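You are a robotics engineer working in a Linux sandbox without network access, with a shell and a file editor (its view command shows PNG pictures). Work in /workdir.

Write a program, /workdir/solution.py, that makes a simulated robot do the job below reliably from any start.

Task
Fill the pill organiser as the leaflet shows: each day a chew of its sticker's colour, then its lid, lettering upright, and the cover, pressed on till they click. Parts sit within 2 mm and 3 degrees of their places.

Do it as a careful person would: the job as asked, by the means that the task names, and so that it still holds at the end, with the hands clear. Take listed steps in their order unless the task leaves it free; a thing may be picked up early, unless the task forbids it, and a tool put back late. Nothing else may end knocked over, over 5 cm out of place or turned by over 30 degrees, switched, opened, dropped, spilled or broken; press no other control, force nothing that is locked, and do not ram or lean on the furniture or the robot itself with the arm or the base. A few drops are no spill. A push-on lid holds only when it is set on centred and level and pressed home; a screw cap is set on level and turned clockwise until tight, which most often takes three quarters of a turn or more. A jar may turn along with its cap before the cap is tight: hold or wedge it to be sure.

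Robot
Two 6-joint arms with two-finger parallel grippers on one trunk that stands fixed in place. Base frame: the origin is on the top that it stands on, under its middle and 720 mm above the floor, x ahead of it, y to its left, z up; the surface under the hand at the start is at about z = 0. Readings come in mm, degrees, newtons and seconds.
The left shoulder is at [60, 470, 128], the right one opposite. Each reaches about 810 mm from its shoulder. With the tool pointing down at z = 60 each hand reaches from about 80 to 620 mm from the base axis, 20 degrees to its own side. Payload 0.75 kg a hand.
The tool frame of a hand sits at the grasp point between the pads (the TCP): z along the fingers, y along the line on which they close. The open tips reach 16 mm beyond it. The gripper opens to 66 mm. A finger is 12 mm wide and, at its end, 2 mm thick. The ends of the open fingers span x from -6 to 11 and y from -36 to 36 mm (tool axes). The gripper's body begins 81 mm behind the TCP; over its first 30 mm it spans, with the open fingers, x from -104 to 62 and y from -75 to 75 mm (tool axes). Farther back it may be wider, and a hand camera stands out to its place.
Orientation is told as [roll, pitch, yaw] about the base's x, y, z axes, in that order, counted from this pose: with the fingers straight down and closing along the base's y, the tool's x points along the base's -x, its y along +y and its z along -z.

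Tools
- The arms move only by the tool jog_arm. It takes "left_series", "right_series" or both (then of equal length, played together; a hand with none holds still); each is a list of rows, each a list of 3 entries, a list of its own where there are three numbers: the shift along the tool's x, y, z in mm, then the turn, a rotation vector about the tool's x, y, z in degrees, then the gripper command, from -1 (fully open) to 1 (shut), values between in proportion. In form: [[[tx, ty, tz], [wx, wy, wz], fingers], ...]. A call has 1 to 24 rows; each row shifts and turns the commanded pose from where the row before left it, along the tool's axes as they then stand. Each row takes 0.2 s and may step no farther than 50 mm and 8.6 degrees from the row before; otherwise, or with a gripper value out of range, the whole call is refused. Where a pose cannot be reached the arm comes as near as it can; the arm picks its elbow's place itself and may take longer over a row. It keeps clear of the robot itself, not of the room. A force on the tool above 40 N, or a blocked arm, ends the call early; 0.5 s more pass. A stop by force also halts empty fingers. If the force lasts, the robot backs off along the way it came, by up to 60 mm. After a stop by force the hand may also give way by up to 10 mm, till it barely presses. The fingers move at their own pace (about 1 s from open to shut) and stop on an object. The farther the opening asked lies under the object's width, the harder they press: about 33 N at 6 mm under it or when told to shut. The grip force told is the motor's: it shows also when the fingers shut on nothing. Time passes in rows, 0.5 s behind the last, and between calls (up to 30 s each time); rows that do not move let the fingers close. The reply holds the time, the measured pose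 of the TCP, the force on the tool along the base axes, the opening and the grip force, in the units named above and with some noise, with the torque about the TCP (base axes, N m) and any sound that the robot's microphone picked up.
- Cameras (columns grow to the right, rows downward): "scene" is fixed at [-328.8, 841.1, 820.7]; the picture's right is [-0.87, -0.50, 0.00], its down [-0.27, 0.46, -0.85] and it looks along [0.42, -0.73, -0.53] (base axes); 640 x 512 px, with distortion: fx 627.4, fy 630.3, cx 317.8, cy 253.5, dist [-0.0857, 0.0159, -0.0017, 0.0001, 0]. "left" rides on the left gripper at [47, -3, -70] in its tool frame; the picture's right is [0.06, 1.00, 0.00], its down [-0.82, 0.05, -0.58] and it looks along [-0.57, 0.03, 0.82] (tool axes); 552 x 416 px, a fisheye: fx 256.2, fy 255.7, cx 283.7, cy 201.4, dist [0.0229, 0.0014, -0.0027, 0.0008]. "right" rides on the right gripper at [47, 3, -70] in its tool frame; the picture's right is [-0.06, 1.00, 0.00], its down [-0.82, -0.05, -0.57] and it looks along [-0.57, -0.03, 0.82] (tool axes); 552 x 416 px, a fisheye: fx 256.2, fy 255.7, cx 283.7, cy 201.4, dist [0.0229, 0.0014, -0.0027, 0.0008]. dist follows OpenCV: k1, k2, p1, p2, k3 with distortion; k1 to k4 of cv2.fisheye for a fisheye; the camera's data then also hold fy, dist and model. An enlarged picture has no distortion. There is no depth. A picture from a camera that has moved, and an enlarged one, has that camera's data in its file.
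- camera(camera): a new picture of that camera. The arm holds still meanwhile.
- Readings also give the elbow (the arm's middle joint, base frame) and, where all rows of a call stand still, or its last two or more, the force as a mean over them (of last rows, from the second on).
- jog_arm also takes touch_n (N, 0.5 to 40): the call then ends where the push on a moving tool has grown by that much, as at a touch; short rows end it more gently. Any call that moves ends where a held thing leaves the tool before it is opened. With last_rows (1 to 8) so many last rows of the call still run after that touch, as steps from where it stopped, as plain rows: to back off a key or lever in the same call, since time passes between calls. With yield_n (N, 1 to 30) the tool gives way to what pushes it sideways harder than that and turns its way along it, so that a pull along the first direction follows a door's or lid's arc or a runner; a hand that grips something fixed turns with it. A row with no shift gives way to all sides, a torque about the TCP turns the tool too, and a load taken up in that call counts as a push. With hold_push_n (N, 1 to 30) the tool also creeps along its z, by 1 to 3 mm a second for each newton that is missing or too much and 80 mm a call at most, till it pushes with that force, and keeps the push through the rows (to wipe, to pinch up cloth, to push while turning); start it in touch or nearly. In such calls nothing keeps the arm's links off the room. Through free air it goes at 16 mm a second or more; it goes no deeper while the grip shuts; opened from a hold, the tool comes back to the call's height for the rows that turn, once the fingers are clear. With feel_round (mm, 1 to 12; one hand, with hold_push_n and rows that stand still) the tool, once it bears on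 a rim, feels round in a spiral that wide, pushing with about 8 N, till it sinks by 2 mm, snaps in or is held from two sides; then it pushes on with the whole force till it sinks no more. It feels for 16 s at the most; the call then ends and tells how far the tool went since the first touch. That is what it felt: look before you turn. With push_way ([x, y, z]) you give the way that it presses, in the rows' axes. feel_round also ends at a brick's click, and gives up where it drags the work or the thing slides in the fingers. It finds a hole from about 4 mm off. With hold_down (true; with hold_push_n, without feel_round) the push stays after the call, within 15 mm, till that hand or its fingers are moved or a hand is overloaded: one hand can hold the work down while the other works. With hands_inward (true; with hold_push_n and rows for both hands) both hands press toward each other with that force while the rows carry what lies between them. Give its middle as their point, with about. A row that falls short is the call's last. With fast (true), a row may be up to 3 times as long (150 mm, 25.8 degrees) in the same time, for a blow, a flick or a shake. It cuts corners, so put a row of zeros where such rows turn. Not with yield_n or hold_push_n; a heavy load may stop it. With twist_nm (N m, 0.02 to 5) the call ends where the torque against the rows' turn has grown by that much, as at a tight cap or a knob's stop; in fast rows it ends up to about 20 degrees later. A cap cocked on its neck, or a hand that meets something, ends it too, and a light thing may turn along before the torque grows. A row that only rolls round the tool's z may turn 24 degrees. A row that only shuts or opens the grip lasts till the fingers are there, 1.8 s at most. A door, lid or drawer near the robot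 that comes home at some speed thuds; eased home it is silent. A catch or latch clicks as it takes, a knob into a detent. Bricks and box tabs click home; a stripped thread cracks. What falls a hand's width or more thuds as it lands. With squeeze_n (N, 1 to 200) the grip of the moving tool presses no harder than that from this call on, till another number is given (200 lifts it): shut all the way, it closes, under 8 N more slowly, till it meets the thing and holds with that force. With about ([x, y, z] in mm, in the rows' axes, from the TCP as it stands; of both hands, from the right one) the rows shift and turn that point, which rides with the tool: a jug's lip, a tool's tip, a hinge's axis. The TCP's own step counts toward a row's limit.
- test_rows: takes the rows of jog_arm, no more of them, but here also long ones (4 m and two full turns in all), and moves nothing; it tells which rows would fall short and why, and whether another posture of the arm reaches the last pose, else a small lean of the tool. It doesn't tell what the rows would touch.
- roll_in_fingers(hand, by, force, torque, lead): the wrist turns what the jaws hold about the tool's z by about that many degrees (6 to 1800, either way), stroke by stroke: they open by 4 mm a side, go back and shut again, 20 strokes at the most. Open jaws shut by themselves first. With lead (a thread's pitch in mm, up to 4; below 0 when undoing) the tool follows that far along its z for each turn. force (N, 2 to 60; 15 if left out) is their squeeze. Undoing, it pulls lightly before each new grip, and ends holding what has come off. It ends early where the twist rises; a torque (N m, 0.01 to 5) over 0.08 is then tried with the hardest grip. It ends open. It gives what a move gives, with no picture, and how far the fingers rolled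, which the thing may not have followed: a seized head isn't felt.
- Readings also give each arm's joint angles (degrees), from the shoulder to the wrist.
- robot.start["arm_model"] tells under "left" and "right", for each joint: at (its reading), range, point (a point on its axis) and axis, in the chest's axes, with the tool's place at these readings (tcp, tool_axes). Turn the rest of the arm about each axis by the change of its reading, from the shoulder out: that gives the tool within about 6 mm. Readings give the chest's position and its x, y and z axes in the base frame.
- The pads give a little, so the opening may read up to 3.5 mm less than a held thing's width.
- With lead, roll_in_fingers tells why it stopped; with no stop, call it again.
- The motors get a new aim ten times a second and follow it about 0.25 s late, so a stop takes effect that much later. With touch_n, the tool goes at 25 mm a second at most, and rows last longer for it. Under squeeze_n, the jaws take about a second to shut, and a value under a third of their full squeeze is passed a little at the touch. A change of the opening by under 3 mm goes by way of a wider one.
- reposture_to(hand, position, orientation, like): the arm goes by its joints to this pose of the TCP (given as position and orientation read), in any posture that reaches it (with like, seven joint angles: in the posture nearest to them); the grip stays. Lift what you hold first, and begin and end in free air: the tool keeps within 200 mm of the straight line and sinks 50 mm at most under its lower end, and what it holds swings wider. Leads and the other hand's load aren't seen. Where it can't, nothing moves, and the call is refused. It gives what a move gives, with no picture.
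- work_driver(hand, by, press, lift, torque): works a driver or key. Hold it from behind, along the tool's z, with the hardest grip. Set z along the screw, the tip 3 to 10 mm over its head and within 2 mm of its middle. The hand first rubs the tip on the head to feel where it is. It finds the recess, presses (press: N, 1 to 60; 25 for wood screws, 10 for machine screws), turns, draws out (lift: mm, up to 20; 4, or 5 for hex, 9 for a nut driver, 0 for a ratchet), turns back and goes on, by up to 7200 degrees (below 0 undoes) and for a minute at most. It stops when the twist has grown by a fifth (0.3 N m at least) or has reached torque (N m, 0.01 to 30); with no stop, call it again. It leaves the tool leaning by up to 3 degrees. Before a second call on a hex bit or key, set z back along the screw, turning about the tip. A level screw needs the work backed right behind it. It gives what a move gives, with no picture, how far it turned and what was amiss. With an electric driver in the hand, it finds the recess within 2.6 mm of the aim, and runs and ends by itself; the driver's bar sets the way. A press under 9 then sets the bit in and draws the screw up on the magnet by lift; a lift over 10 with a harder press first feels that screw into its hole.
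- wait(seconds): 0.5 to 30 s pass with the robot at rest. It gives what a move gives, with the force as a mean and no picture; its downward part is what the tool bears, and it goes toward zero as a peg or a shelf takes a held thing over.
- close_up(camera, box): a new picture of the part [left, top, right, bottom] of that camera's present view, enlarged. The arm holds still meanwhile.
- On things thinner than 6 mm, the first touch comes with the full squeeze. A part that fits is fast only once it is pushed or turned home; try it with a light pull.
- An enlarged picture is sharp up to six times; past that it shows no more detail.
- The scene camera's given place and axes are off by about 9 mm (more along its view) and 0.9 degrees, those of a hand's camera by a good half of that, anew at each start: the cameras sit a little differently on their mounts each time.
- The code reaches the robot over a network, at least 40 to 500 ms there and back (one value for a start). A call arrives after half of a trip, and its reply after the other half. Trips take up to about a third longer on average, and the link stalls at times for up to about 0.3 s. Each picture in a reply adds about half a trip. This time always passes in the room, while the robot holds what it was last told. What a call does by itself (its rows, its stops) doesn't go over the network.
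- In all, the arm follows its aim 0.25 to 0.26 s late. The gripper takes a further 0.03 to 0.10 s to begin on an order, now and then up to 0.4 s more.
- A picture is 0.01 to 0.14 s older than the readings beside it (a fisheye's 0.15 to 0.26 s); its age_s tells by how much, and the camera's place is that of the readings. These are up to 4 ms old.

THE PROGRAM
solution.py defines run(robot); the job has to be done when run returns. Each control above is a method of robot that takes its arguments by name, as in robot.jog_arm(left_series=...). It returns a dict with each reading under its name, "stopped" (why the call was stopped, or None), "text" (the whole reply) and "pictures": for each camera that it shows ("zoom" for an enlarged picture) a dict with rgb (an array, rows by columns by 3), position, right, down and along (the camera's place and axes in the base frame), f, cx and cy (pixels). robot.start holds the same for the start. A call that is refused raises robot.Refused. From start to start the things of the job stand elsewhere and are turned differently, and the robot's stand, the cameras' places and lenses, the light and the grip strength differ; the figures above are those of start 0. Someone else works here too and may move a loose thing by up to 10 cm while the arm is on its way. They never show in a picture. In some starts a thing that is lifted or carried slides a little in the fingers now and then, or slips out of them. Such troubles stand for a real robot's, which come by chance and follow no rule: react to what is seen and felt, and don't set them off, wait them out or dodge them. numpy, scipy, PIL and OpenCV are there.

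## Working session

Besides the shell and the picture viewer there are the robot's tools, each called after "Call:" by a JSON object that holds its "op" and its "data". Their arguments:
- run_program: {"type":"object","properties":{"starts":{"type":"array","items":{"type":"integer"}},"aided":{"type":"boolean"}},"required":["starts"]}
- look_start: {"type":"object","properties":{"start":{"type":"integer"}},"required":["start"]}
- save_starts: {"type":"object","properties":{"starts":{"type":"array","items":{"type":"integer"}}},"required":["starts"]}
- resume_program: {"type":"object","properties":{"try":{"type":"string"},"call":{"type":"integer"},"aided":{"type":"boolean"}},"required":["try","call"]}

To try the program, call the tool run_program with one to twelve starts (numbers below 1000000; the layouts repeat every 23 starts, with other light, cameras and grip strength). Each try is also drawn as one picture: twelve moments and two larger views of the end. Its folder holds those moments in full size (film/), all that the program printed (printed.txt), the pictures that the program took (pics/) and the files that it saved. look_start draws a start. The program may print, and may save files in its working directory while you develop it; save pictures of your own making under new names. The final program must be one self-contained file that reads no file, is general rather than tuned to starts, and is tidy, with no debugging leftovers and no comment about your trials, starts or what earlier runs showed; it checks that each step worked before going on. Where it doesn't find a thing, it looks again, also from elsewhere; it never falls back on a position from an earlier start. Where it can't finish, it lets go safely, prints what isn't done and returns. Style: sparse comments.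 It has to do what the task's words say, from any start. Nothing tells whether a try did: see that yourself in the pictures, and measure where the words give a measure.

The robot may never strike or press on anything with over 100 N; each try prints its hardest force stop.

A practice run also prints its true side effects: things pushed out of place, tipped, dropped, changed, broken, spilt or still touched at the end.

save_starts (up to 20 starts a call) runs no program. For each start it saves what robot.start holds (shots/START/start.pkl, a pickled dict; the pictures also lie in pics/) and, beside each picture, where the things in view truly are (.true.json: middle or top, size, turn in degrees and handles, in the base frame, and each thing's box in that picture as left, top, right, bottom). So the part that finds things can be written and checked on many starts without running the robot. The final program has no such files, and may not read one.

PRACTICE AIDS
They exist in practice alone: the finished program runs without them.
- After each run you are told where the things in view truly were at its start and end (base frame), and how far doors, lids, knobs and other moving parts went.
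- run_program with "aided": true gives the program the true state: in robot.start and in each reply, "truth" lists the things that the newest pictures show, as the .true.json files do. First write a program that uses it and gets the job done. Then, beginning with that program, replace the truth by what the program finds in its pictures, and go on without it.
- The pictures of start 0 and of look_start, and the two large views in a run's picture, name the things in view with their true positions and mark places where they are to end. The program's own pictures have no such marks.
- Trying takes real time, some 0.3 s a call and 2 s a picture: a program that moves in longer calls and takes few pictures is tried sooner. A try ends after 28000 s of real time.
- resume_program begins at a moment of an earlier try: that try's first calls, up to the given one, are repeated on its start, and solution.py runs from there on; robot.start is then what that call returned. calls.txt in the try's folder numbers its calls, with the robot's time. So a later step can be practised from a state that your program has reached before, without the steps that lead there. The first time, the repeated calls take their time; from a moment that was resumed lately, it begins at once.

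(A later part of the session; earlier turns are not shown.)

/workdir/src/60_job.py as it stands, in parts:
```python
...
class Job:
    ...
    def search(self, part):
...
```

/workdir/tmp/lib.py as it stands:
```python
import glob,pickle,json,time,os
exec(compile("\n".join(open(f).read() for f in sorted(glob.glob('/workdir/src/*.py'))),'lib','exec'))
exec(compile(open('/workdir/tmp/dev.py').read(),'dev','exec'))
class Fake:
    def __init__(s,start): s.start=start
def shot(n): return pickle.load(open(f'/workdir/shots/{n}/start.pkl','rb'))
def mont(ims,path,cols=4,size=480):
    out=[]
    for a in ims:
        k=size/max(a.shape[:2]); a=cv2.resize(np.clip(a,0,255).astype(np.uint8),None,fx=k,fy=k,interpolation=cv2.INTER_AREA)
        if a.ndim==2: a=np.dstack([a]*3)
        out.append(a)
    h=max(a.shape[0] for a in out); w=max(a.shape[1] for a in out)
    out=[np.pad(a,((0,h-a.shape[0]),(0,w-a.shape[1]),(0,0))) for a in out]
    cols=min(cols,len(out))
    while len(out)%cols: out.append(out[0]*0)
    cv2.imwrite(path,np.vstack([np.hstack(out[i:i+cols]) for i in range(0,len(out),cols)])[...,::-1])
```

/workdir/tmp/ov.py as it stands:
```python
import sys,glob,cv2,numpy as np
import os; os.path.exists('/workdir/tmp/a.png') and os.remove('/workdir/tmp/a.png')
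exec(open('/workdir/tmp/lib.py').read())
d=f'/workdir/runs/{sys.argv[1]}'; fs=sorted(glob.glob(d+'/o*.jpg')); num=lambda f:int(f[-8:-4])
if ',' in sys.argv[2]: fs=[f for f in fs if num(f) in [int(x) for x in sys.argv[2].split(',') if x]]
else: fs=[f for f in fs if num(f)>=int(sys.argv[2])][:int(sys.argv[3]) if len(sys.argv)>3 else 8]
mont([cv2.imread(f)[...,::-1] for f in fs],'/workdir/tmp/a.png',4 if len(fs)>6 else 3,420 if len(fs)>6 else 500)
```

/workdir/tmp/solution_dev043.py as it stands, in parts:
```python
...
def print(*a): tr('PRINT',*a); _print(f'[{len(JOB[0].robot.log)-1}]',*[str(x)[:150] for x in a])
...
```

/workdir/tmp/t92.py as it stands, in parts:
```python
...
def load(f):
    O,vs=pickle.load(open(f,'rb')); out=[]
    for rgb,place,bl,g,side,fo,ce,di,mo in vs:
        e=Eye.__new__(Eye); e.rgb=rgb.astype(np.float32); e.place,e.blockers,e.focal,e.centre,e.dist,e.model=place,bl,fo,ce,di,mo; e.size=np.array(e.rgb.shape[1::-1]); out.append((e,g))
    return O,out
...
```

```bash
cd /workdir; grep -h AUDIT runs/049*/trace.txt | awk '{$1="";print}' | cut -c1-150 | grep -E "AUDIT (0|6)" | head -60; python3 tmp/t96.py 049 | head -12
```

```text
 AUDIT 0 0 pink chew last [0.2 0.4] top [-0. 0.4] 1.0 yaw 1.1 truth [0. 1.] [317.0, -39.0] cam [ -1. -0.9 149.5]
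 AUDIT 0 1 brown chew last [ 0.1 -0.1] top [-0.1 -0.4] 0.82 yaw -0.1 truth [0. 0.] [317.0, -39.0] cam [ -0.3 -2.5 149. ]
 AUDIT 0 2 pink chew last [0.8 0.1] top [ 0.9 -0.4] 0.88 yaw -0.3 truth [1. 0.] [317.0, -39.0] cam [ -0.6 -0. 150.2]
 AUDIT 0 3 green chew last [-0. -0.8] top [ 0. -1.1] 0.91 yaw 1.4 truth [ 0. -1.] [317.0, -39.0] cam [ -0.6 -1.7 150.8]
 AUDIT 0 4 brown chew last [-0.7 0.3] top [-0.5 0. ] 0.85 yaw 0.1 truth [-1. 0.] [317.0, -39.0] cam [ -0.2 -1.1 150.2]
 AUDIT 0 5 pink chew last [-0.4 -0.5] top [-0.3 -0.6] 1.0 yaw 0.7 truth [ 0. -1.] [317.0, -39.0] cam [ -0. 0.8 149.4]
 AUDIT 0 6 green chew last [ 0.3 -0.5] top [ 0.2 -0.1] 0.92 yaw -0.1 truth [0. 0.] [317.0, -39.0] cam [ 1.6 0.2 149.8]
 AUDIT 6 6 green chew last [ 0.3 -0.5] top [1.1 1.5] 0.66 yaw 0.3 truth [1. 2.] [319.0, -39.0] cam [ -2.8 0.3 149.5]
 AUDIT 0 0 pink chew last [0.2 0.6] top [-0.5 0.2] 0.97 yaw 0.4 truth [-1. 0.] [318.0, -89.0] cam [ 0.4 -0.4 146.7]
 AUDIT 0 1 brown chew last [-0.3 0.1] top [-0.3 -0. ] 0.98 yaw 0.8 truth [-1. 0.] [318.0, -89.0] cam [ 1.1 -1.5 148.2]
 AUDIT 0 2 pink chew last [0. 0.7] top [-0.1 0.5] 0.96 yaw -0.6 truth [0. 0.] [318.0, -89.0] cam [ 2.4 -2.1 149.4]
 AUDIT 0 3 green chew last [-0.3 -0.5] top [-0.3 -0.5] 0.98 yaw -0.5 truth [-1. -1.] [318.0, -89.0] cam [ 0.4 1.1 148. ]
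 AUDIT 0 4 brown chew last [ 0.6 -0.2] top [ 0.6 -0.2] 0.96 yaw 0.8 truth [0. 0.] [318.0, -89.0] cam [ -0.9 1. 148.1]
 AUDIT 0 5 pink chew last [0.7 0.4] top [0.7 0.2] 1.0 yaw -0.0 truth [1. 0.] [318.0, -89.0] cam [ -0.4 0.1 151.2]
 AUDIT 0 6 green chew last [-0.5 -0.3] top [-0.5 -0.2] 0.89 yaw -1.3 truth [0. 0.] [318.0, -89.0] cam [ 1.3 -1.5 148.9]
 AUDIT 6 6 green chew last [-0.5 -0.3] top [-0.6 -0.3] 0.96 yaw -0.8 truth [-1. 0.] [319.0, -89.0] cam [ -1.1 0.3 149.9]
 AUDIT 0 0 pink chew last [0.3 0.1] top [ 0.3 -0.3] 0.96 yaw 1.0 truth [0. 0.] [318.0, -90.0] cam [ -2.4 -0.5 149.8]
 AUDIT 0 1 brown chew last [-0. -0.] top [ 0.1 -0.1] 1.0 yaw -0.3 truth [0. 0.] [318.0, -90.0] cam [ 0.3 -0.9 148.8]
 AUDIT 0 2 pink chew last [-0.1 0.4] top [-0.1 -0.1] 0.98 yaw 0.1 truth [0. 0.] [318.0, -90.0] cam [ 0.5 -0.6 150.3]
 AUDIT 0 3 green chew last [-0.1 -0.4] top [-0.4 -0.4] 1.0 yaw -0.2 truth [0. 0.] [318.0, -90.0] cam [ -0.4 -0.3 149.9]
 AUDIT 0 4 brown chew last [-0.4 -0.2] top [-0.4 -0.4] 0.98 yaw -0.6 truth [0. 0.] [318.0, -90.0] cam [ -0.1 -0.1 146.6]
 AUDIT 0 5 pink chew last [0. 0.] top [ 0.1 -0.2] 0.99 yaw -0.2 truth [0. 0.] [318.0, -90.0] cam [ -0.4 -0.8 149.7]
 AUDIT 0 6 green chew last [-0.5 0.6] top [-0.4 0.6] 0.97 yaw 0.9 truth [0. 1.] [318.0, -90.0] cam [ 0.5 -0.8 150.8]
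 AUDIT 6 6 green chew last [-0.5 0.6] top [-0.2 0.6] 0.98 yaw 0.8 truth [-1. 1.] [319.0, -90.0] cam [ -1.9 0.9 150.5]
 AUDIT 0 0 pink chew last [-0.2 0.2] top [-0.3 -0. ] 0.98 yaw -0.1 truth [0. 0.] [318.0, -140.0] cam [ 3.5 -2.6 149.2]
 AUDIT 0 1 brown chew last [-0.2 0.2] top [-0.6 -0.1] 0.93 yaw 0.0 truth [-1. 0.] [318.0, -140.0] cam [ 0.7 -1. 150.3]
 AUDIT 0 2 pink chew last [-0.2 -0.3] top [-0.2 -0.6] 0.92 yaw -0.2 truth [0. 0.] [318.0, -140.0] cam [ -0.1 2. 149. ]
 AUDIT 0 3 green chew last [-0.6 -0.1] top [-0.9 -0.2] 0.89 yaw -0.2 truth [0. 0.] [318.0, -140.0] cam [ -2.1 -0.4 149.2]
 AUDIT 0 4 brown chew last [-0.2 0.4] top [-0.4 0.4] 0.92 yaw -0.2 truth [0. 1.] [318.0, -140.0] cam [ -0.9 0.6 150.3]
 AUDIT 0 5 pink chew last [-0.2 0.8] top [-0.3 0.6] 0.99 yaw -0.1 truth [0. 1.] [318.0, -140.0] cam [ -1.7 1. 150. ]
 AUDIT 0 6 green chew last [-0. -0.4] top [-0. -0.3] 0.93 yaw -0.3 truth [1. 0.] [318.0, -140.0] cam [ -0.8 -0.9 149.9]
 AUDIT 6 6 green chew last [-0. -0.4] top [ 0.4 -0.2] 0.96 yaw -0.2 truth [0. 0.] [319.0, -139.0] cam [ -1.6 1.2 149.4]
 AUDIT 0 0 pink chew last [-0.5 0.4] top [-0.1 -0.1] 0.93 yaw 0.1 truth [0. 0.] [317.0, -90.0] cam [ 5.7 -4.6 148.2]
 AUDIT 0 1 brown chew last [-0. 0.1] top [-0.1 0.2] 0.75 yaw -1.2 truth [0. 0.] [317.0, -90.0] cam [ 0.2 -1.5 149.8]
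 AUDIT 0 2 pink chew last [-0.7 -0. ] top [-0.6 -0.5] 0.83 yaw 0.2 truth [0. 0.] [317.0, -90.0] cam [ 0.8 -0.8 150.2]
 AUDIT 0 3 green chew last [-0.6 -0.5] top [-0.7 -0.8] 0.85 yaw 0.8 truth [-1. -1.] [317.0, -90.0] cam [ 0.6 -2. 149.5]
 AUDIT 0 4 brown chew last [-0.1 -0.1] top [-0.3 -0.2] 0.92 yaw 0.3 truth [ 0. -1.] [317.0, -90.0] cam [ 0.7 -0.1 149.6]
 AUDIT 0 5 pink chew last [-0. 0.2] top [0.1 0.1] 1.0 yaw 0.3 truth [0. 0.] [317.0, -90.0] cam [ 1.9 -0.9 149.8]
 AUDIT 0 6 green chew last [0.2 0.4] top [0.3 0.7] 0.91 yaw 0.4 truth [1. 0.] [317.0, -90.0] cam [ 1.2 -0.3 149.6]
 AUDIT 6 6 green chew last [0.2 0.4] top [0.3 0.9] 0.98 yaw 0.2 truth [1. 0.] [318.0, -89.0] cam [ -2.2 0.1 148.9]
 AUDIT 0 0 pink chew last [ 0. -0.5] top [-0.2 -0.8] 1.0 yaw -1.6 truth [-1. -1.] [318.0, -190.0] cam [ 1.4 0.4 148.2]
 AUDIT 0 1 brown chew last [-0.3 0.7] top [-0.6 0.5] 0.93 yaw 0.5 truth [-1. 1.] [318.0, -190.0] cam [ 1.4 0.4 146.7]
 AUDIT 0 2 pink chew last [-0.4 0.4] top [-0.3 0.1] 0.99 yaw 0.2 truth [-1. 0.] [318.0, -190.0] cam [ -0.8 0.1 150.7]
 AUDIT 0 3 green chew last [0.2 0.4] top [0.2 0.4] 0.98 yaw -0.3 truth [0. 0.] [318.0, -190.0] cam [ -0.3 0.7 150. ]
 AUDIT 0 4 brown chew last [ 0. -0.4] top [ 0.1 -0.6] 0.87 yaw 1.6 truth [0. 0.] [318.0, -190.0] cam [ -1.3 0.7 149.5]
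 AUDIT 0 5 pink chew last [-0.1 0.1] top [-0. -0.1] 0.98 yaw -0.2 truth [0. 0.] [318.0, -190.0] cam [ -1.1 0.2 149.9]
 AUDIT 0 6 green chew last [-0.5 -0.9] top [-0.6 -0.9] 0.97 yaw -0.7 truth [ 0. -1.] [318.0, -190.0] cam [ -0.7 1.5 149.2]
 AUDIT 6 6 green chew last [-0.5 -0.9] top [-0.5 -0.8] 0.99 yaw -0.7 truth [-1. -1.] [319.0, -190.0] cam [ -1.4 1.8 150.8]
-- all None
on                           n= 56 mean [-0.04  0.02  0.25] sd [0.53 0.34 0.74]
i-on                         n= 56 mean [-0.04 -0.07] sd [0.49 0.31]
top                          n= 42 mean [-0.12  0.11] sd [0.43 0.39]
i try 1                      n= 42 mean [-0.05 -0.04  0.67] sd [0.63 0.44 0.38]
i try 2                      n= 12 mean [-0.12 -0.09  0.63] sd [0.65 0.37 0.43]
i                            n= 56 mean [-0.08 -0.06] sd [0.64 0.42]
c-i                          n= 47 mean [-0.27  0.03] sd [0.14 0.21]
top-c                        n= 42 mean [0.15 0.05] sd [0.18 0.18]
-- side left
i                            n= 17 mean [-0.19 -0.08] sd [0.68 0.4 ]
c-i                          n= 15 mean [-0.19 -0.01] sd [0.17 0.15]
```

```bash
cd /workdir && awk -F'[][]' '$2>=70 && $2<=235' runs/049_start95/trace.txt | cut -c1-190 | grep -v "  settle\|  org\| letter" | head -120
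```

```text
[70]   to_floor 0.1 1.026
[70] SEEN pink chew 0 [ 0.2 -0.2  0.   0.   0.   0.2] truth [ 0.7 -1.  16. ] yaw 0 tilt 0
[70] DONE chew 0
[70] PLAN brown chew left (np.False_, 0) [278.4 164.   66. ] -> [329.8 -21.    9.  -90.2]
[75]   measure brown chew 0.74 83 [-1.2 -0.1  0.9  0.1 -0.1 -0.4]
[77]   measure brown chew 0.96 120 [ 1.4  0.4 -1.9  0.1 -0.  -0.3]
[82]   measure brown chew 0.96 120 [-0.6 -0.1  0.8  0.   0.   0.2]
[83]   fingers 0.0 gap 17.6 moved [ 0.2 -0.3 -0.   0.   0.1 -0. ] elbow 111
[83]   grip brown chew 17.6 [ 0.1  0.   1.2  0.  -0.1  0. ]
[84]   fingers 31.0 gap 30.6 moved [-0.  -0.1  0.  -0.  -0.  -0. ] elbow 111
[87]   measure brown chew 0.92 115 [ 0.2 -0.1  0.2  0.  -0.  -0.3]
[88]   fingers 0.0 gap 17.5 moved [ 0.1 -0.3 -0.3  0.1  0.1 -0. ] elbow 111
[88]   grip brown chew 17.5 [ 0.5  0.  -0.3  0.  -0.4  0. ]
[90]   EVENT None stopped in row 1 (left hand): the held thing left the tool; the commanded pose is now the measured one
[90] PRINT Trying again: the left arm was stopped: stopped in row 1 (left hand): the held thing left the tool; the commanded pose is now the measured one
[91]   fingers 3.2 gap 4.0 moved [ 0.  -0.1 -0.   0.1 -0.  -0. ] elbow 46
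[109]   silhouettes 3 0.03
[109] EXAMINE brown chew [320.  -18.1  12. ] [324.8 -23.7  18.2 -71.7  69.1  67.7] [('iron chew', [325.0, -14.0, 18.0], 90), ('calcium chew', [331.0, 18.0, 16.0], 0)]
[109] RIGHTING right 18.0 21.2 [325.8 -16.7  23.5  -8.2   8.1 -89.1] turns 1.0
[113]   silhouettes 1 0.02
[113]   close_in [324.8 -23.7  18.2 -71.7  69.1  67.7]
[126]   fingers 0.0 gap 15.6 moved [ 0.4 -0.5 -0.7  0.   0.1 -0. ] elbow 59
[126]   grip brown chew 15.6 [ 3.2  0.7 -1.9  0.1 -0.5  0. ]
[130] PRINT Trying again: the brown chew slipped out
[131]   fingers 3.2 gap 4.0 moved [-0.5  0.8  1.1 -0.  -0.   0.1] elbow 75
[154]   silhouettes 3 0.02
[154] EXAMINE brown chew [337.9 -18.9  12. ] [320.6 -20.8  18.2 -69.5  70.5  67.4] [('iron chew', [322.0, -11.0, 18.0], 90), ('calcium chew', [331.0, 19.0, 16.0], 0)]
[154] RIGHTING right 14.0 17.2 [320.8 -13.9  19.6   2.7  -0.   -1.3] turns 1.0
[157]   silhouettes 1 0.12
[157]   close_in [320.9 -21.   18.2 -69.3  70.5  67.6]
[162]   EVENT None stopped in row 3 (right hand): the force on the tool passed its limit at 40 N (the readings are from after the stop); the commande
[162] PRINT Trying again: the right arm was stopped: stopped in row 3 (right hand): the force on the tool passed its limit at 40 N (the readings are from after the stop); the commanded pose 
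[179]   silhouettes 3 0.03
[179] EXAMINE brown chew [314.8 -14.4  12. ] [320.7 -20.4  18.    2.2 124.8 127.7] [('iron chew', [322.0, -11.0, 18.0], 90), ('calcium chew', [331.0, 19.0, 16.0], 0)]
[179] RIGHTING right 14.0 17.2 [322.1 -14.7  23.7  13.5  11.7  -3.1] turns 1.0
[182]   silhouettes 1 0.02
[182]   close_in [320.8 -20.4  17.9   2.2 124.8 127.7]
[191]   fingers 0.0 gap 14.1 moved [ 1.2  0.1  2.6  0.1  0.2 -0.1] elbow 73
[191]   grip brown chew 14.1 [ 0.6  0.1  0.   0.  -0.  -0.2]
[197]   fingers 24.6 gap 24.6 moved [-0.5 -1.2 -0.2  0.4 -0.2  0. ] elbow 83
[198] PUT DOWN [175.4  14.9  11.7  44.9 114.   93.1]
[213]   silhouettes 3 0.01
[213] EXAMINE brown chew [178.   21.7  12. ] [ 183.9   27.4    8.9  101.6   42.  -100.1] [('iron chew', [180.0, 24.0, 9.0], 90)]
[213] RIGHTING right 18.0 29.0 [178.2  21.7   9.8  18.3 -44.6  42.5] turns 0.0
[218]   silhouettes 1 0.07
[218]   close_in [ 184.    27.3    8.8  101.5   41.8 -100.2]
[229]   fingers 0.0 gap 17.6 moved [ 0.7 -0.6  0.1  0.2  0.2 -0.1] elbow 112
[229]   grip brown chew 17.6 [ 0.5  0.   0.5  0.  -0.1  0. ]
```

```bash
cd /workdir && grep -h AUDIT runs/049_start100/trace.txt | cut -c1-150; cat tmp/t95.py; python3 - <<'E'
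import glob,re,numpy as np
np.set_printoptions(precision=2,suppress=True,linewidth=200)
def v(s): return np.array([float(x) for x in re.search(r'\[([^\]]*)\]',s)[1].split()])
for f in sorted(glob.glob('runs/04[789]*/trace.txt')):
    A={}
    for l in open(f):
        if 'AUDIT' in l:
            l=l.split('AUDIT')[1]; t,d=map(int,l.split()[:2]); A[t,d]=v(l.split('top')[1])
    if A: print(f[5:17],*[f'{d}:{np.hypot(*(A[3,d]-A[0,d])):.1f}' for d in range(3,7) if (3,d) in A],'6:',A.get((6,6),0)-A.get((3,6),0))
E
```

```text
[507] AUDIT 0 0 pink chew last [0.2 0.4] top [-0.   0.4] 1.0 yaw 1.1 truth [0. 1.] [317.0, -39.0] cam [ -1.   -0.9 149.5]
[510] AUDIT 0 1 brown chew last [ 0.1 -0.1] top [-0.1 -0.4] 0.82 yaw -0.1 truth [0. 0.] [317.0, -39.0] cam [ -0.3  -2.5 149. ]
[513] AUDIT 0 2 pink chew last [0.8 0.1] top [ 0.9 -0.4] 0.88 yaw -0.3 truth [1. 0.] [317.0, -39.0] cam [ -0.6  -0.  150.2]
[516] AUDIT 0 3 green chew last [-0.  -0.8] top [ 0.  -1.1] 0.91 yaw 1.4 truth [ 0. -1.] [317.0, -39.0] cam [ -0.6  -1.7 150.8]
[519] AUDIT 0 4 brown chew last [-0.7  0.3] top [-0.5  0. ] 0.85 yaw 0.1 truth [-1.  0.] [317.0, -39.0] cam [ -0.2  -1.1 150.2]
[523] AUDIT 0 5 pink chew last [-0.4 -0.5] top [-0.3 -0.6] 1.0 yaw 0.7 truth [ 0. -1.] [317.0, -39.0] cam [ -0.    0.8 149.4]
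[526] AUDIT 0 6 green chew last [ 0.3 -0.5] top [ 0.2 -0.1] 0.92 yaw -0.1 truth [0. 0.] [317.0, -39.0] cam [  1.6   0.2 149.8]
[621] AUDIT 3 3 green chew last [-0.  -0.8] top [-2.7 -3.2] 0.95 yaw 2.2 truth [-3. -3.] [317.0, -41.0] cam [ -1.    0.9 148.8]
[624] AUDIT 3 4 brown chew last [-0.7  0.3] top [-2.9  0.3] 0.87 yaw 0.3 truth [-3.  1.] [317.0, -41.0] cam [ -1.3   1.2 150.7]
[628] AUDIT 3 5 pink chew last [-0.4 -0.5] top [-0.8  0.7] 0.95 yaw 1.1 truth [-1.  1.] [317.0, -41.0] cam [  0.1   2.  150.5]
[631] AUDIT 3 6 green chew last [ 0.3 -0.5] top [1.  1.5] 0.7 yaw -0.2 truth [1. 2.] [317.0, -41.0] cam [  1.3   2.5 148.7]
[707] AUDIT 6 6 green chew last [ 0.3 -0.5] top [1.1 1.5] 0.66 yaw 0.3 truth [1. 2.] [319.0, -39.0] cam [ -2.8   0.3 149.5]
exec(open('/workdir/tmp/lib.py').read())
import sys,re
for run_ in sys.argv[1:]:
    L=pickle.load(open(f'runs/{run_}/log.pkl','rb')); T=open(f'runs/{run_}/trace.txt').read().split('\n')
    print(run_)
    def org(i,d):
        while 0<=i<len(L):
            r=L[i][2]
            if L[i][0] in('camera','close_up'):
                o=[t for t in r.get('truth',[]) if 'pill org' in t['name']]
                if o: return o[0]['centre'][:2],o[0]['yaw']
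            i+=d
    for l in T:
        m=re.match(r'\[(\d+)\]\s+SNAP (\w+) (\w+) \w+ (.*)',l)
        if m:
            i=int(m[1]); n,k,r=L[i]; side='right' if 'right_series' in k else 'left'
            txt=r['text'].split('\n'); 
            felt=[t for t in txt if 'feel' in t or 'touch' in t]
            print(' ',i,m[3][:3],m[2],m[4],'press' if 'feel_round' in k else 'plain',round(r['clock']-L[i-1][2]['clock'],1),'F',L[i-1][2].get(side+'_contact_force'),r[side+'_contact_force'],org(i,-1),org(i,1),str(r['stopped'])[31:90])
print(L[i][2]['text'])
048_start82/ 3:0.1 4:0.1 5:0.1 6:0.1 6: [-0.1  0.2]
048_start85/ 3:0.1 4:0.4 5:0.3 6:0.4 6: [0.6 0.2]
048_start91/ 3:0.1 4:0.0 5:0.0 6:0.1 6: [0. 0.]
048_start92/ 3:0.1 4:0.1 5:0.0 6:0.1 6: [0.8 0. ]
048_start93/ 3:0.1 4:0.1 5:0.1 6:0.1 6: [ 0.2 -0.2]
048_start94/ 3:0.4 4:0.3 5:0.4 6:0.3 6: [0.3 0.2]
049_start100 3:3.4 4:2.4 5:1.4 6:1.8 6: [0.1 0. ]
049_start95/ 3:0.1 4:0.2 5:0.1 6:0.1 6: [-0.1  0. ]
049_start96/ 3:0.1 4:0.1 5:0.0 6:0.0 6: [0.2 0. ]
049_start97/ 3:0.1 4:0.2 5:0.1 6:0.2 6: [0.2 0.2]
049_start98/ 3:0.4 4:0.1 5:0.0 6:0.2 6: [-0.1  0. ]
049_start99/ 3:0.1 4:0.0 5:0.0 6:0.0 6: [0.1 0.1]
```

```bash
cd /workdir && awk '/AUDIT 0 6/{f=1} f' runs/049_start100/trace.txt | cut -c1-170 | grep -v "  settle\|  org\| letter\|measure" | head -110
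```

```text
[526] AUDIT 0 6 green chew last [ 0.3 -0.5] top [ 0.2 -0.1] 0.92 yaw -0.1 truth [0. 0.] [317.0, -39.0] cam [  1.6   0.2 149.8]
[526] PLAN Monday lid right (np.False_, 15) [ 122.4 -293.6  -13. ] -> [330.6  65.2  29.  -90.5]
[537]   fingers 0.0 gap 47.1 moved [ 0.  -0.  -0.   0.  -0.  -0.2] elbow 148
[537]   grip Monday lid 47.1 [-0.3  0.   0.6  0.   0.2  0. ]
[539]   on seat [ 2.6  0.6  8.7  0.3 -1.5 -0.1]
[543]   SNAP True Monday lid [-0.4  0.3  0.5  0.2  0.3 -0.1]
[543] DONE lid 0
[544]   fingers 61.0 gap 61.0 moved [ 0.5 -1.2 -0.5  0.2  0.  -0. ] elbow 56
[547] SEEN Monday lid 0 [ 0.4 -0.1  0.   0.   0.  -0.3] truth [ 0.  0. 37.] yaw 0 tilt 0
[547] PLAN Tuesday lid right (np.False_, -8) [ 474.  -281.3   74.1] -> [330.5  29.4  29.  -90.4]
[566]   fingers 0.0 gap 47.1 moved [-0.3  0.7 -0.3 -0.2 -0.1  0.1] elbow 85
[566]   grip Tuesday lid 47.1 [ 0.5 -0.   0.2 -0.  -1.2  0. ]
[569]   on seat [-0.4 -0.8 10.4  0.8  0.6  0.2]
[578]   SNAP True Tuesday lid [-1.1  0.1  0.3  1.   1.5 -0.1]
[578] DONE lid 1
[579]   fingers 61.0 gap 61.0 moved [-0.3  0.6 -0.3 -0.2 -0.  -0. ] elbow 58
[582] SEEN Tuesday lid 1 [-0.5 -0.2  0.   0.   0.  -0.1] truth [-0. -0. 37.] yaw 0 tilt 0
[582] PLAN Wednesday lid right (np.False_, 0) [ 364.6 -419.1  -24.4] -> [330.3  -6.5  29.  -90.4]
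[593]   fingers 0.0 gap 47.1 moved [-0.2  0.3  0.1 -0.1 -0.  -0.3] elbow 126
[593]   grip Wednesday lid 47.1 [-0.1  0.  -0.4 -0.  -0.2  0. ]
[595]   on seat [ 1.9 -0.8  5.7 -2.7  1.1  0. ]
[599]   SNAP False Wednesday lid [-0.8  0.1 -0.3  0.5  1.2 -1.1]
[601]   on seat [ 0.8  0.7  0.5 -0.1 -1.1  0.6]
[613]   SNAP True Wednesday lid [-0.1  1.2 -1.5 -0.3  0.2 -0.3]
[613] DONE lid 2
[614]   fingers 61.0 gap 61.0 moved [-0.5 -0.2 -0.4  0.  -0.2  0. ] elbow 58
[617] SEEN Wednesday lid 2 [-0.4 -0.   0.   0.   0.  -0.2] truth [ 0.  0. 37.] yaw 0 tilt 0
[621] AUDIT 3 3 green chew last [-0.  -0.8] top [-2.7 -3.2] 0.95 yaw 2.2 truth [-3. -3.] [317.0, -41.0] cam [ -1.    0.9 148.8]
[624] AUDIT 3 4 brown chew last [-0.7  0.3] top [-2.9  0.3] 0.87 yaw 0.3 truth [-3.  1.] [317.0, -41.0] cam [ -1.3   1.2 150.7]
[628] AUDIT 3 5 pink chew last [-0.4 -0.5] top [-0.8  0.7] 0.95 yaw 1.1 truth [-1.  1.] [317.0, -41.0] cam [  0.1   2.  150.5]
[631] AUDIT 3 6 green chew last [ 0.3 -0.5] top [1.  1.5] 0.7 yaw -0.2 truth [1. 2.] [317.0, -41.0] cam [  1.3   2.5 148.7]
[631] PLAN Thursday lid right (np.False_, 0) [ 495.8 -210.8  138.4] -> [329.8 -42.6  29.  -90.5]
[645]   fingers 0.0 gap 47.1 moved [ 0.   1.3 -0.3 -0.3 -0.  -0.1] elbow 75
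[645]   grip Thursday lid 47.1 [-0.4  0.  -0.5  0.   0.   0. ]
[648]   on seat [-2.1  0.4 16.1  1.1 -0.8 -0.1]
[652]   SNAP True Thursday lid [-0.  -0.1  0.4 -0.2  0.1  0.6]
[652] DONE lid 3
[653]   fingers 61.0 gap 61.0 moved [-0.2 -0.1 -0.2  0.  -0.   0. ] elbow 74
[656] SEEN Thursday lid 3 [ 0.4 -0.2  0.   0.   0.   0.4] truth [ 0.  0. 37.] yaw 0 tilt 0
[656] PLAN Friday lid right (np.False_, 0) [ 141.3 -160.9    7.4] -> [329.6 -78.6  29.  -90.5]
[667]   fingers 0.0 gap 47.1 moved [-0.   0.1 -0.   0.   0.  -0. ] elbow 123
[667]   grip Friday lid 47.1 [-0.2  0.   0.1  0.   0.2  0. ]
[669]   on seat [-1.9 -2.6 10.5 -0.4 -0.1 -0.3]
[673]   SNAP True Friday lid [-2.1  1.1  0.6  0.4  0.8 -0.2]
[673] DONE lid 4
[674]   fingers 61.0 gap 61.0 moved [ 0.1  0.  -0.1  0.  -0.  -0. ] elbow 83
[677] SEEN Friday lid 4 [ 0.6 -0.3  0.   0.   0.  -0.3] truth [ 0.  0. 37.] yaw 0 tilt 0
[677] PLAN Saturday lid right (np.False_, 0) [ 255.3 -307.6   29.1] -> [ 329.3 -114.5   29.   -90.5]
[690]   fingers 0.0 gap 47.1 moved [-0.1  0.4 -0.1 -0.1 -0.  -0. ] elbow 136
[690]   grip Saturday lid 47.1 [-0.3  0.  -0.1  0.   0.   0. ]
[693]   on seat [ 1.9 -3.2  8.3 -0.  -0.4  0.2]
[699]   SNAP True Saturday lid [-0.6  0.2  0.1  0.9  1.   0.3]
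[699] DONE lid 5
[700]   fingers 61.0 gap 61.0 moved [-0.1 -0.  -0.   0.  -0.   0. ] elbow 93
[703] SEEN Saturday lid 5 [ 0.5 -0.3  0.   0.   0.   0.3] truth [ 0.  0. 37.] yaw 0 tilt 0
[707] AUDIT 6 6 green chew last [ 0.3 -0.5] top [1.1 1.5] 0.66 yaw 0.3 truth [1. 2.] [319.0, -39.0] cam [ -2.8   0.3 149.5]
[707] PLAN Sunday lid right (np.False_, 0) [ 223.3 -164.3    2.6] -> [ 329.1 -150.6   29.   -90.5]
[719]   fingers 0.0 gap 47.1 moved [-0.7 -0.  -0.2  0.  -0.2  0.1] elbow 117
[719]   grip Sunday lid 47.1 [-0.6  0.  -0.1  0.   0.2  0. ]
[721]   on seat [ 0.9 -1.6 12.1 -0.1  0.1 -0.6]
[726]   SNAP True Sunday lid [ 0.1 -0.3  0.1  0.4  0.4  0.1]
[726] DONE lid 6
[727]   fingers 61.0 gap 61.0 moved [-0.1 -0.  -0.1  0.  -0.   0. ] elbow 99
[730] SEEN Sunday lid 6 [ 0.7 -0.4  0.   0.   0.  -0. ] truth [-0. -0. 37.] yaw 0 tilt 0
[730] PLAN clear cover left (np.False_, 22) [464.   -4.  -78.4] -> [330.  -42.6  23.  -90.4]
[732] OVERVIEW [ -0.    0.  200.  -55.6   0.  171.2] 0.0
[736]   ends [1, 1]
[736]   ends [1, 1]
[736]   ends [1, 1]
[736] COVER THERE True [470.1   0.2  -2.8   0.    0.  -79.6]
[739]   ends [1]
[741]   ends [1]
[754]   fingers 0.0 gap 54.6 moved [ 2.5 -0.9 -2.2  0.1  0.2  0.2] elbow 56
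[754]   grip clear cover 54.6 [-2.7  0.  -3.7  0.   0.9  0. ]
[755]   fingers 66.0 gap 66.0 moved [-0.1 -0.1 -0.   0.   0.  -0. ] elbow 56
[759]   fingers 0.0 gap 54.5 moved [ 0.2 -0.1 -0.2 -0.   0.   0.1] elbow 57
[759]   grip clear cover 54.5 [-0.9  0.  -0.3  0.   0.7 -0. ]
[763]   on seat [ 1.4 -2.7 33.9  1.6  0.  -0. ]
[765]   on seat [-1.7  2.6 28.2  0.4  0.   0.4]
[775]   SNAP True clear cover [-1.7 -0.6 -1.5  0.7 -0.8 -0.1]
[775] DONE cover 3
[776]   fingers 66.0 gap 66.0 moved [ 0.1 -0.  -0.1  0.   0.1  0. ] elbow 74
[780] PRINT The organiser is filled and closed.
```

```bash
cd /workdir && awk -F'[][]' '$2>=593 && $2<=614' runs/049_start100/trace.txt | cut -c1-190; python3 - <<'E'
import pickle
L=pickle.load(open('runs/049_start100/log.pkl','rb'))
for i in range(594,615):
    n,k,r=L[i]
    o=[(t['name'][:9],t['centre'],t['yaw'],t.get('tilt')) for t in r.get('truth',[]) if 'pill org' in t['name'] or 'wednesday' in t['name']]
    print(i,n,{a:b for a,b in k.items() if 'series' not in a and a!='push_way'},len(k.get('right_series',[])),r['clock'],r.get('right_position'),r.get('right_contact_force'),r.get('right_finger_gap'),r.get('heard'),r['stopped'],o if n!='jog_arm' else '')
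print(L[599][2]['text']); print(L[613][2]['text'])
E
```

```text
[593]   fingers 0.0 gap 47.1 moved [-0.2  0.3  0.1 -0.1 -0.  -0.3] elbow 126
[593]   grip Wednesday lid 47.1 [-0.1  0.  -0.4 -0.  -0.2  0. ]
[595]   measure Wednesday lid 0.83 126 [ 1.   0.1  0.5 -0.8  2.5 -0.4]
[595]   org True 0.69 235 [-0.1 -0.   0.   0.1 -0.3 -0. ]
[595]   on seat [ 1.9 -0.8  5.7 -2.7  1.1  0. ]
[597]   settle 0.88
[599]   SNAP False Wednesday lid [-0.8  0.1 -0.3  0.5  1.2 -1.1]
[601]   measure Wednesday lid 0.76 113 [ 0.1 -0.  -0.3  0.2 -0.6  0.6]
[601]   org True 0.73 216 [-0.3  0.2 -0.1  0.  -0.5  0.3]
[601]   on seat [ 0.8  0.7  0.5 -0.1 -1.1  0.6]
[611]   settle 0.83
[613]   EVENT snap stopped in row 3 (right hand): it sank and bears again, or is held from two sides; the commanded pose is now the measured one
[613]   SNAP True Wednesday lid [-0.1  1.2 -1.5 -0.3  0.2 -0.3]
[613] DONE lid 2
[614]   fingers 61.0 gap 61.0 moved [-0.5 -0.2 -0.4  0.  -0.2  0. ] elbow 58
594 jog_arm {} 21 933.4 [325.9, 3.4, 60.1] [1.8, 2.2, 4.4] 47.1 None None Traceback (most recent call last):
  File "<stdin>", line 6, in <module>
KeyError: 'clock'
```

```bash
cd /workdir && python3 - <<'E'
import pickle
L=pickle.load(open('runs/049_start100/log.pkl','rb'))
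for i in range(592,618):
    n,k,r=L[i]
    o=[(t['name'][:9],t['centre'],t['yaw'],t.get('tilt')) for t in r.get('truth',[]) if 'pill org' in t['name'] or 'wednesday' in t['name'] or 'chew' in t['name']]
    print(i,n,{a:b for a,b in k.items() if 'series' not in a and a!='push_way'},len(k.get('right_series',[])),r.get('clock'),r.get('right_position'),r.get('right_contact_force'),r.get('right_finger_gap'),r.get('heard'),r.get('stopped'),o if n!='jog_arm' else '')
print(L[599][2]['text']); print(L[613][2]['text'])
E
python3 tmp/ov.py 049_start100 595,601
```

```text
592 jog_arm {} 5 926.9 [365.9, -414.4, 24.3] [2.7, 0.1, -0.4] 61.0 None None 
593 jog_arm {'squeeze_n': 25} 2 928.5 [365.6, -414.6, 24.2] [4.1, 1.2, 0.8] 47.1 None None 
594 jog_arm {} 21 933.4 [325.9, 3.4, 60.1] [1.8, 2.2, 4.4] 47.1 None None 
595 close_up {'camera': 'right', 'box': [179, 26, 408, 255]} 0 None None None None None None [('calcium c', [330.0, -112.0, 16.0], -89.0, 0), ('iron chew', [330.0, -75.0, 16.0], 0.0, 0), ('calcium c', [331.0, -3.0, 16.0], 89.0, 0), ('zinc chew', [330.0, -40.0, 16.0], 91.0, 0), ('iron chew', [330.0, 33.0, 16.0], 90.0, 0), ('calcium c', [330.0, 69.0, 16.0], -179.0, 0), ('zinc chew', [330.0, -147.0, 16.0], -180.0, 0), ('wednesday', [328.0, -5.0, 43.0], -89.0, 2), ('pill orga', [318.0, -39.0, 20.0], -90.0, 0)]
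596 jog_arm {} 4 935.4 [328.5, 4.7, 62.2] [-7.4, -11.9, -1.9] 47.1 None None 
597 jog_arm {} 5 937.1 [326.6, 5.5, 62.4] [4.2, 8.6, 1.8] 47.1 None None 
598 jog_arm {} 3 938.4 [326.2, 5.5, 57.2] [3.4, 3.4, 4.2] 47.1 None None 
599 jog_arm {'hold_push_n': 15, 'feel_round': 3} 3 955.9 [325.8, 5.8, 54.3] [6.7, 14.5, 11.1] 47.1 None None 
600 jog_arm {} 5 957.5 [325.2, 3.9, 55.3] [-3.4, -6.7, -3.2] 47.1 None None 
601 close_up {'camera': 'right', 'box': [174, 26, 415, 267]} 0 None None None None None None [('calcium c', [329.0, -113.0, 16.0], -89.0, 0), ('iron chew', [329.0, -76.0, 16.0], 0.0, 0), ('calcium c', [330.0, -4.0, 16.0], 89.0, 0), ('zinc chew', [329.0, -41.0, 16.0], 91.0, 0), ('iron chew', [329.0, 31.0, 16.0], 90.0, 0), ('calcium c', [329.0, 68.0, 17.0], -179.0, 0), ('zinc chew', [329.0, -147.0, 16.0], -180.0, 0), ('wednesday', [328.0, -5.0, 39.0], -89.0, 3), ('pill orga', [317.0, -41.0, 20.0], -90.0, 0)]
602 jog_arm {} 5 959.9 [324.2, 2.9, 61.7] [12.5, 23.1, -0.9] 47.1 None None 
603 jog_arm {} 5 961.5 [324.0, 2.9, 62.5] [4.1, 8.3, -3.7] 47.1 None None 
604 jog_arm {} 5 963.2 [324.2, 2.8, 63.3] [0.7, 1.0, -2.3] 47.1 None None 
605 jog_arm {} 5 964.9 [324.1, 1.5, 63.4] [0.6, 2.5, 0.2] 47.1 None None 
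606 jog_arm {} 5 966.6 [323.7, 3.4, 63.8] [0.5, -0.2, 0.1] 47.1 None None 
607 jog_arm {} 5 968.3 [326.1, 3.5, 64.0] [-2.0, -3.2, -0.5] 47.1 None None 
608 jog_arm {} 5 969.9 [326.1, 4.5, 63.7] [-4.6, -8.2, -2.7] 47.1 None None 
609 jog_arm {} 5 971.6 [324.9, 2.6, 66.3] [-7.9, -13.4, -1.1] 47.1 None None 
610 jog_arm {} 5 973.2 [326.2, 5.7, 64.1] [-2.7, -4.7, -0.2] 47.1 None None 
611 jog_arm {} 5 974.9 [325.4, 4.0, 62.2] [6.0, 9.1, 1.2] 47.1 None None 
612 jog_arm {} 2 976.0 [325.7, 3.7, 54.5] [0.8, 1.3, 6.0] 47.1 None None 
613 jog_arm {'hold_push_n': 15, 'feel_round': 3} 3 977.9 [326.0, 3.9, 53.5] [-2.3, -5.0, 1.5] 47.1 snap stopped in row 3 (right hand): it sank and bears again, or is held from two sides; the commanded pose is now the measured one 
614 jog_arm {} 2 979.6 [326.2, 4.4, 53.9] [3.4, 6.8, 1.1] 61.0 None None 
615 jog_arm {} 9 982.2 [326.1, 4.1, 76.9] [2.2, 3.2, -6.1] 61.0 None None 
616 jog_arm {} 4 983.6 [325.9, 3.7, 78.7] [0.3, 0.3, -5.4] 61.0 None None 
617 close_up {'camera': 'right', 'box': [191, 27, 397, 233]} 0 None None None None None None [('calcium c', [328.0, -112.0, 16.0], -89.0, 0), ('iron chew', [326.0, -76.0, 16.0], 0.0, 0), ('calcium c', [329.0, -3.0, 16.0], 82.0, 0), ('zinc chew', [326.0, -44.0, 16.0], 92.0, 0), ('iron chew', [328.0, 34.0, 16.0], 96.0, 0), ('calcium c', [320.0, 65.0, 16.0], 173.0, 0), ('zinc chew', [330.0, -147.0, 16.0], -180.0, 0), ('wednesday', [329.0, -5.0, 37.0], -90.0, 0), ('pill orga', [317.0, -41.0, 20.0], -90.0, 0)]
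clock: 955.9
left_position: [290.1, 428.8, 248.8]
left_orientation: [-1.9, 1.6, 1.0]
left_contact_force: [0.4, 0.5, -0.2]
left_mean force: [0.03, -0.05, -0.01]
left_torque: [0.0, 0.01, 0.01]
left_finger_gap: 28.5
left_grasp_force: 0.0
left_joint angles: [8.3, -22.7, 0.0, 108.8, 2.1, 95.3, 9.4]
left_elbow: [0.1, 479.1, 427.7]
right_position: [325.8, 5.8, 54.3]
right_orientation: [-4.5, 0.5, 88.8]
right_contact_force: [6.7, 14.5, 11.1]
right_mean force: [0.79, 0.35, 11.05]
right_torque: [-0.11, 0.29, -0.06]
right_finger_gap: 47.1
right_grasp_force: 22.2
right_joint angles: [62.4, 42.0, 0.0, 59.1, -4.4, 77.4, -25.5]
right_elbow: [173.9, -253.0, 311.2]
right joints allow a turn about the tool's z of: [200.0, -140.0]
the right tool went since the first touch: [-0.1, 0.2, -0.6]
chest position: [-0.2, 0.1, 128.1]
chest axes: [[1.0, 0.0, 0.0001], [0.0, 1.0, 0.0], [-0.0001, 0.0, 1.0]]
clock: 977.9
left_position: [290.1, 428.8, 248.8]
left_orientation: [-1.9, 1.6, 1.0]
left_contact_force: [0.1, -0.6, 0.2]
left_mean force: [-0.1, -0.12, -0.04]
left_torque: [-0.03, -0.01, -0.03]
left_finger_gap: 28.5
left_grasp_force: 0.0
left_joint angles: [8.3, -22.7, 0.0, 108.8, 2.1, 95.3, 9.4]
left_elbow: [0.1, 479.1, 427.7]
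right_position: [326.0, 3.9, 53.5]
right_orientation: [-3.6, 0.9, 89.1]
right_contact_force: [-2.3, -5.0, 1.5]
right_mean force: [3.3, 4.7, 10.91]
right_torque: [0.17, 0.15, 0.0]
right_finger_gap: 47.1
right_grasp_force: 21.9
right_joint angles: [62.0, 42.3, 0.0, 58.7, -3.7, 78.2, -26.4]
right_elbow: [174.9, -253.0, 309.9]
right joints allow a turn about the tool's z of: [200.0, -140.0]
the right tool went since the first touch: [0.2, 0.2, -0.7]
chest position: [-0.2, 0.1, 128.1]
chest axes: [[1.0, 0.0, 0.0], [0.0, 1.0, 0.0], [0.0, 0.0, 1.0]]
heard: snap
stopped in row 3 (right hand): it sank and bears again, or is held from two sides; the commanded pose is now the measured one
```

View /workdir/tmp/a.png

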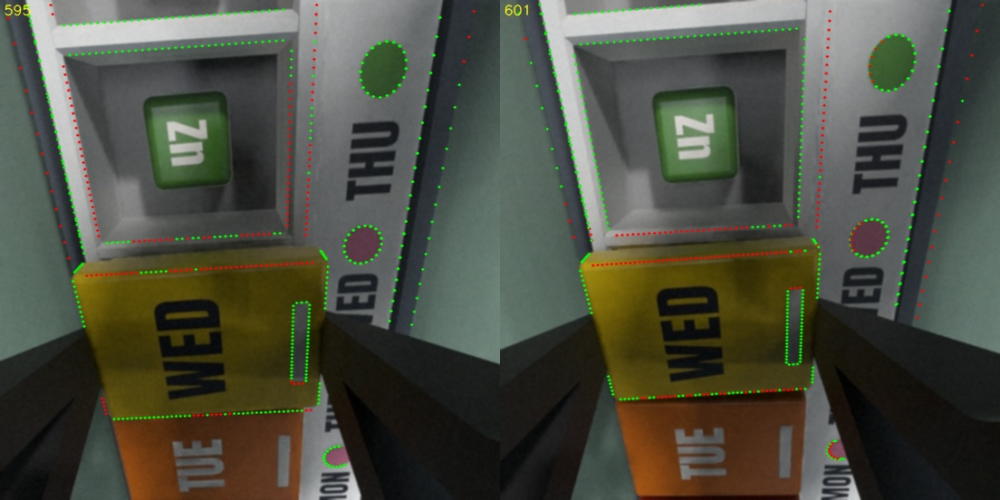

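```bash
cd /workdir && grep -c "SNAP True.* lid" runs/0[3-4]*/trace.txt | awk -F: '{s+=$2} END{print s}'; grep "SNAP False" runs/0[2-4]*/trace.txt | cut -c6-120; grep -n "PLUG\|^RIM\|SHOULDER" src/20_shapes.py | head; sed -n 1,60p src/20_shapes.py
```

```text
274
036_start50/trace.txt:[127]   SNAP False clear cover [-2.  -0.2  4.8  0.2  0.4 -0.1]
036_start50/trace.txt:[183]   SNAP False clear cover [-4.2  1.   4.1  0.2  1.9 -0.2]
036_start50/trace.txt:[233]   SNAP False clear cover [-0.6  2.3 14.9  1.4  1.9 -0.7]
036_start53/trace.txt:[121]   SNAP False clear cover [-1.6  0.9  4.4  0.6  1.1  0.3]
036_start56/trace.txt:[134]   SNAP False clear cover [-0.2  0.1 -2.4  0.9  7.9  0.1]
036_start56/trace.txt:[237]   SNAP False clear cover [ 0.5 -0.6  4.6  0.7 -3.4 -0. ]
045_start74/trace.txt:[427]   SNAP False Monday lid [-4.2  6.9  5.5  1.3  0.8  0.3]
045_start77/trace.txt:[427]   SNAP False Wednesday lid [-3.3  5.5  1.7 -0.5  0.6  0.1]
045_start77/trace.txt:[436]   SNAP False Wednesday lid [-4.9  1.3 -0.3 -1.   0.8  0.1]
045_start77/trace.txt:[444]   SNAP False Wednesday lid [-4.  -0.9  5.1  1.3  0.8 -1.4]
048_start85/trace.txt:[532]   SNAP False Thursday lid [-1.   1.2  4.3  0.4  0.5  0.8]
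048_start93/trace.txt:[673]   SNAP False clear cover [-1.7  1.  -1.6  0.2  0.2  0.2]
048_start93/trace.txt:[710]   SNAP False clear cover [-0.7  1.  -0.3 -0.   0.7 -0.1]
049_start100/trace.txt:[599]   SNAP False Wednesday lid [-0.8  0.1 -0.3  0.5  1.2 -1.1]
049_start98/trace.txt:[639]   SNAP False Wednesday lid [-2.5  2.1  4.6  0.1  0.6 -0.1]
049_start99/trace.txt:[567]   SNAP False Wednesday lid [-1.7  2.1  4.5  0.3  0.6  0.3]
8:CELL_X, PITCH, FLOOR, RIM, SHOULDER = 12.0, 36.0, 9.0, 35.0, 23.0
9:CHEW_TOP, PLUG, LID_TOP, COVER_TOP = 14.0, 6.0, 15.0, 25.0
114:TIERS = ((-47, 47, 139, 15), (-16, 40, 132, SHOULDER), (-12, 36, 128, RIM))
141:    gap, shoulder = np.clip(eye[2] / 110, 1.2, 2.5), frame(-16, 40, -132, 132, SHOULDER, 3)
157:    cap = outline((17, 24), PLUG, LID_TOP, 1.2, eye, 1.0)
161:    return np.vstack([tagged(cap[cap[:, 2] > PLUG + 1.3], -1, 1, TINT), tagged(near, -1, 0.15), tagged(bar, 1, 0.8, TINT)])
198:           np.vstack([block(-17, 17, -24, 24, PLUG, LID_TOP), block(-15.6, 15.6, -19.6, 19.6, 0, PLUG)]),
200:           rest=RIM - PLUG, depth=6.8, squeeze=25, lean=(-15, 22))
202:             rest=SHOULDER, depth=12, squeeze=30, lean=(-30, 30))
# ---------------------------------------------------------------- shapes
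# An edge point is a row of: place (3), tangent (3), outward normal (3), sign of the outward step
# in brightness, weight, channel. A solid is six planes (outward normal, distance).

BRIGHT, TINT = 0, 1
TIP = np.array([4.2, 0.0, 16.0])
BODY = np.array([*itertools.product((-104, -50, 10, 62), (-75, -25, 25, 75), (-81, -120)), (70, -20, -55), (70, 20, -55)])
CELL_X, PITCH, FLOOR, RIM, SHOULDER = 12.0, 36.0, 9.0, 35.0, 23.0
CHEW_TOP, PLUG, LID_TOP, COVER_TOP = 14.0, 6.0, 15.0, 25.0
BAR = (9.1, -20.7, -17.6, 15.4)


def cell_y(day):
    return (3 - day) * PITCH


def sticker(day):
    return np.array([-29.6, cell_y(day) - 11.5, 17.0])


def block(x0, x1, y0, y1, z0, z1):
    return np.c_[np.vstack([np.eye(3), -np.eye(3)]), [x1, y1, z1, -x0, -y0, -z0]][None]


def carried(T, solids, grow=0.0):
    normal = solids[..., :3] @ T[:3, :3].T
    return np.concatenate([normal, (solids[..., 3] + normal @ T[:3, 3] + grow)[..., None]], -1)


def hidden(points, eye, solids):
    if len(points) > 8000:
        return np.concatenate([hidden(some, eye, solids) for some in np.array_split(points, 8)])
    found = np.zeros(len(points), bool)
    for solid in solids:
        way, room = (eye - points) @ solid[:, :3].T, solid[:, 3] - points @ solid[:, :3].T
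        at = room / np.where(np.abs(way) < 1e-9, 1e-9, way)
        found |= np.where(way >= -1e-9, at, 1).min(1).clip(None, 1) > np.where(way < -1e-9, at, 0).max(1).clip(0)
    return found


def clearance(points, solids):
    gaps = points[..., 2]
    for solid in solids:
        gaps = np.minimum(gaps, (points @ solid[:, :3].T - solid[:, 3]).max(-1))
    return gaps


def vertices(blocks, inset=0.0):
    return np.array([point for sides in blocks[..., 3] - inset for point in itertools.product(*zip(sides[:3], -sides[3:]))])


def line(a, b, out, gap, trim=1.5):
    a, b = np.array(a, float), np.array(b, float)
    length = np.linalg.norm(b - a)
    along = (b - a) / length
    at = np.linspace(trim, length - trim, max(2, int(length / gap)))
    return np.c_[a + at[:, None] * along, np.tile(np.r_[along, out], (len(at), 1))]


def frame(x0, x1, y0, y1, z, gap, trim=1.5):
```

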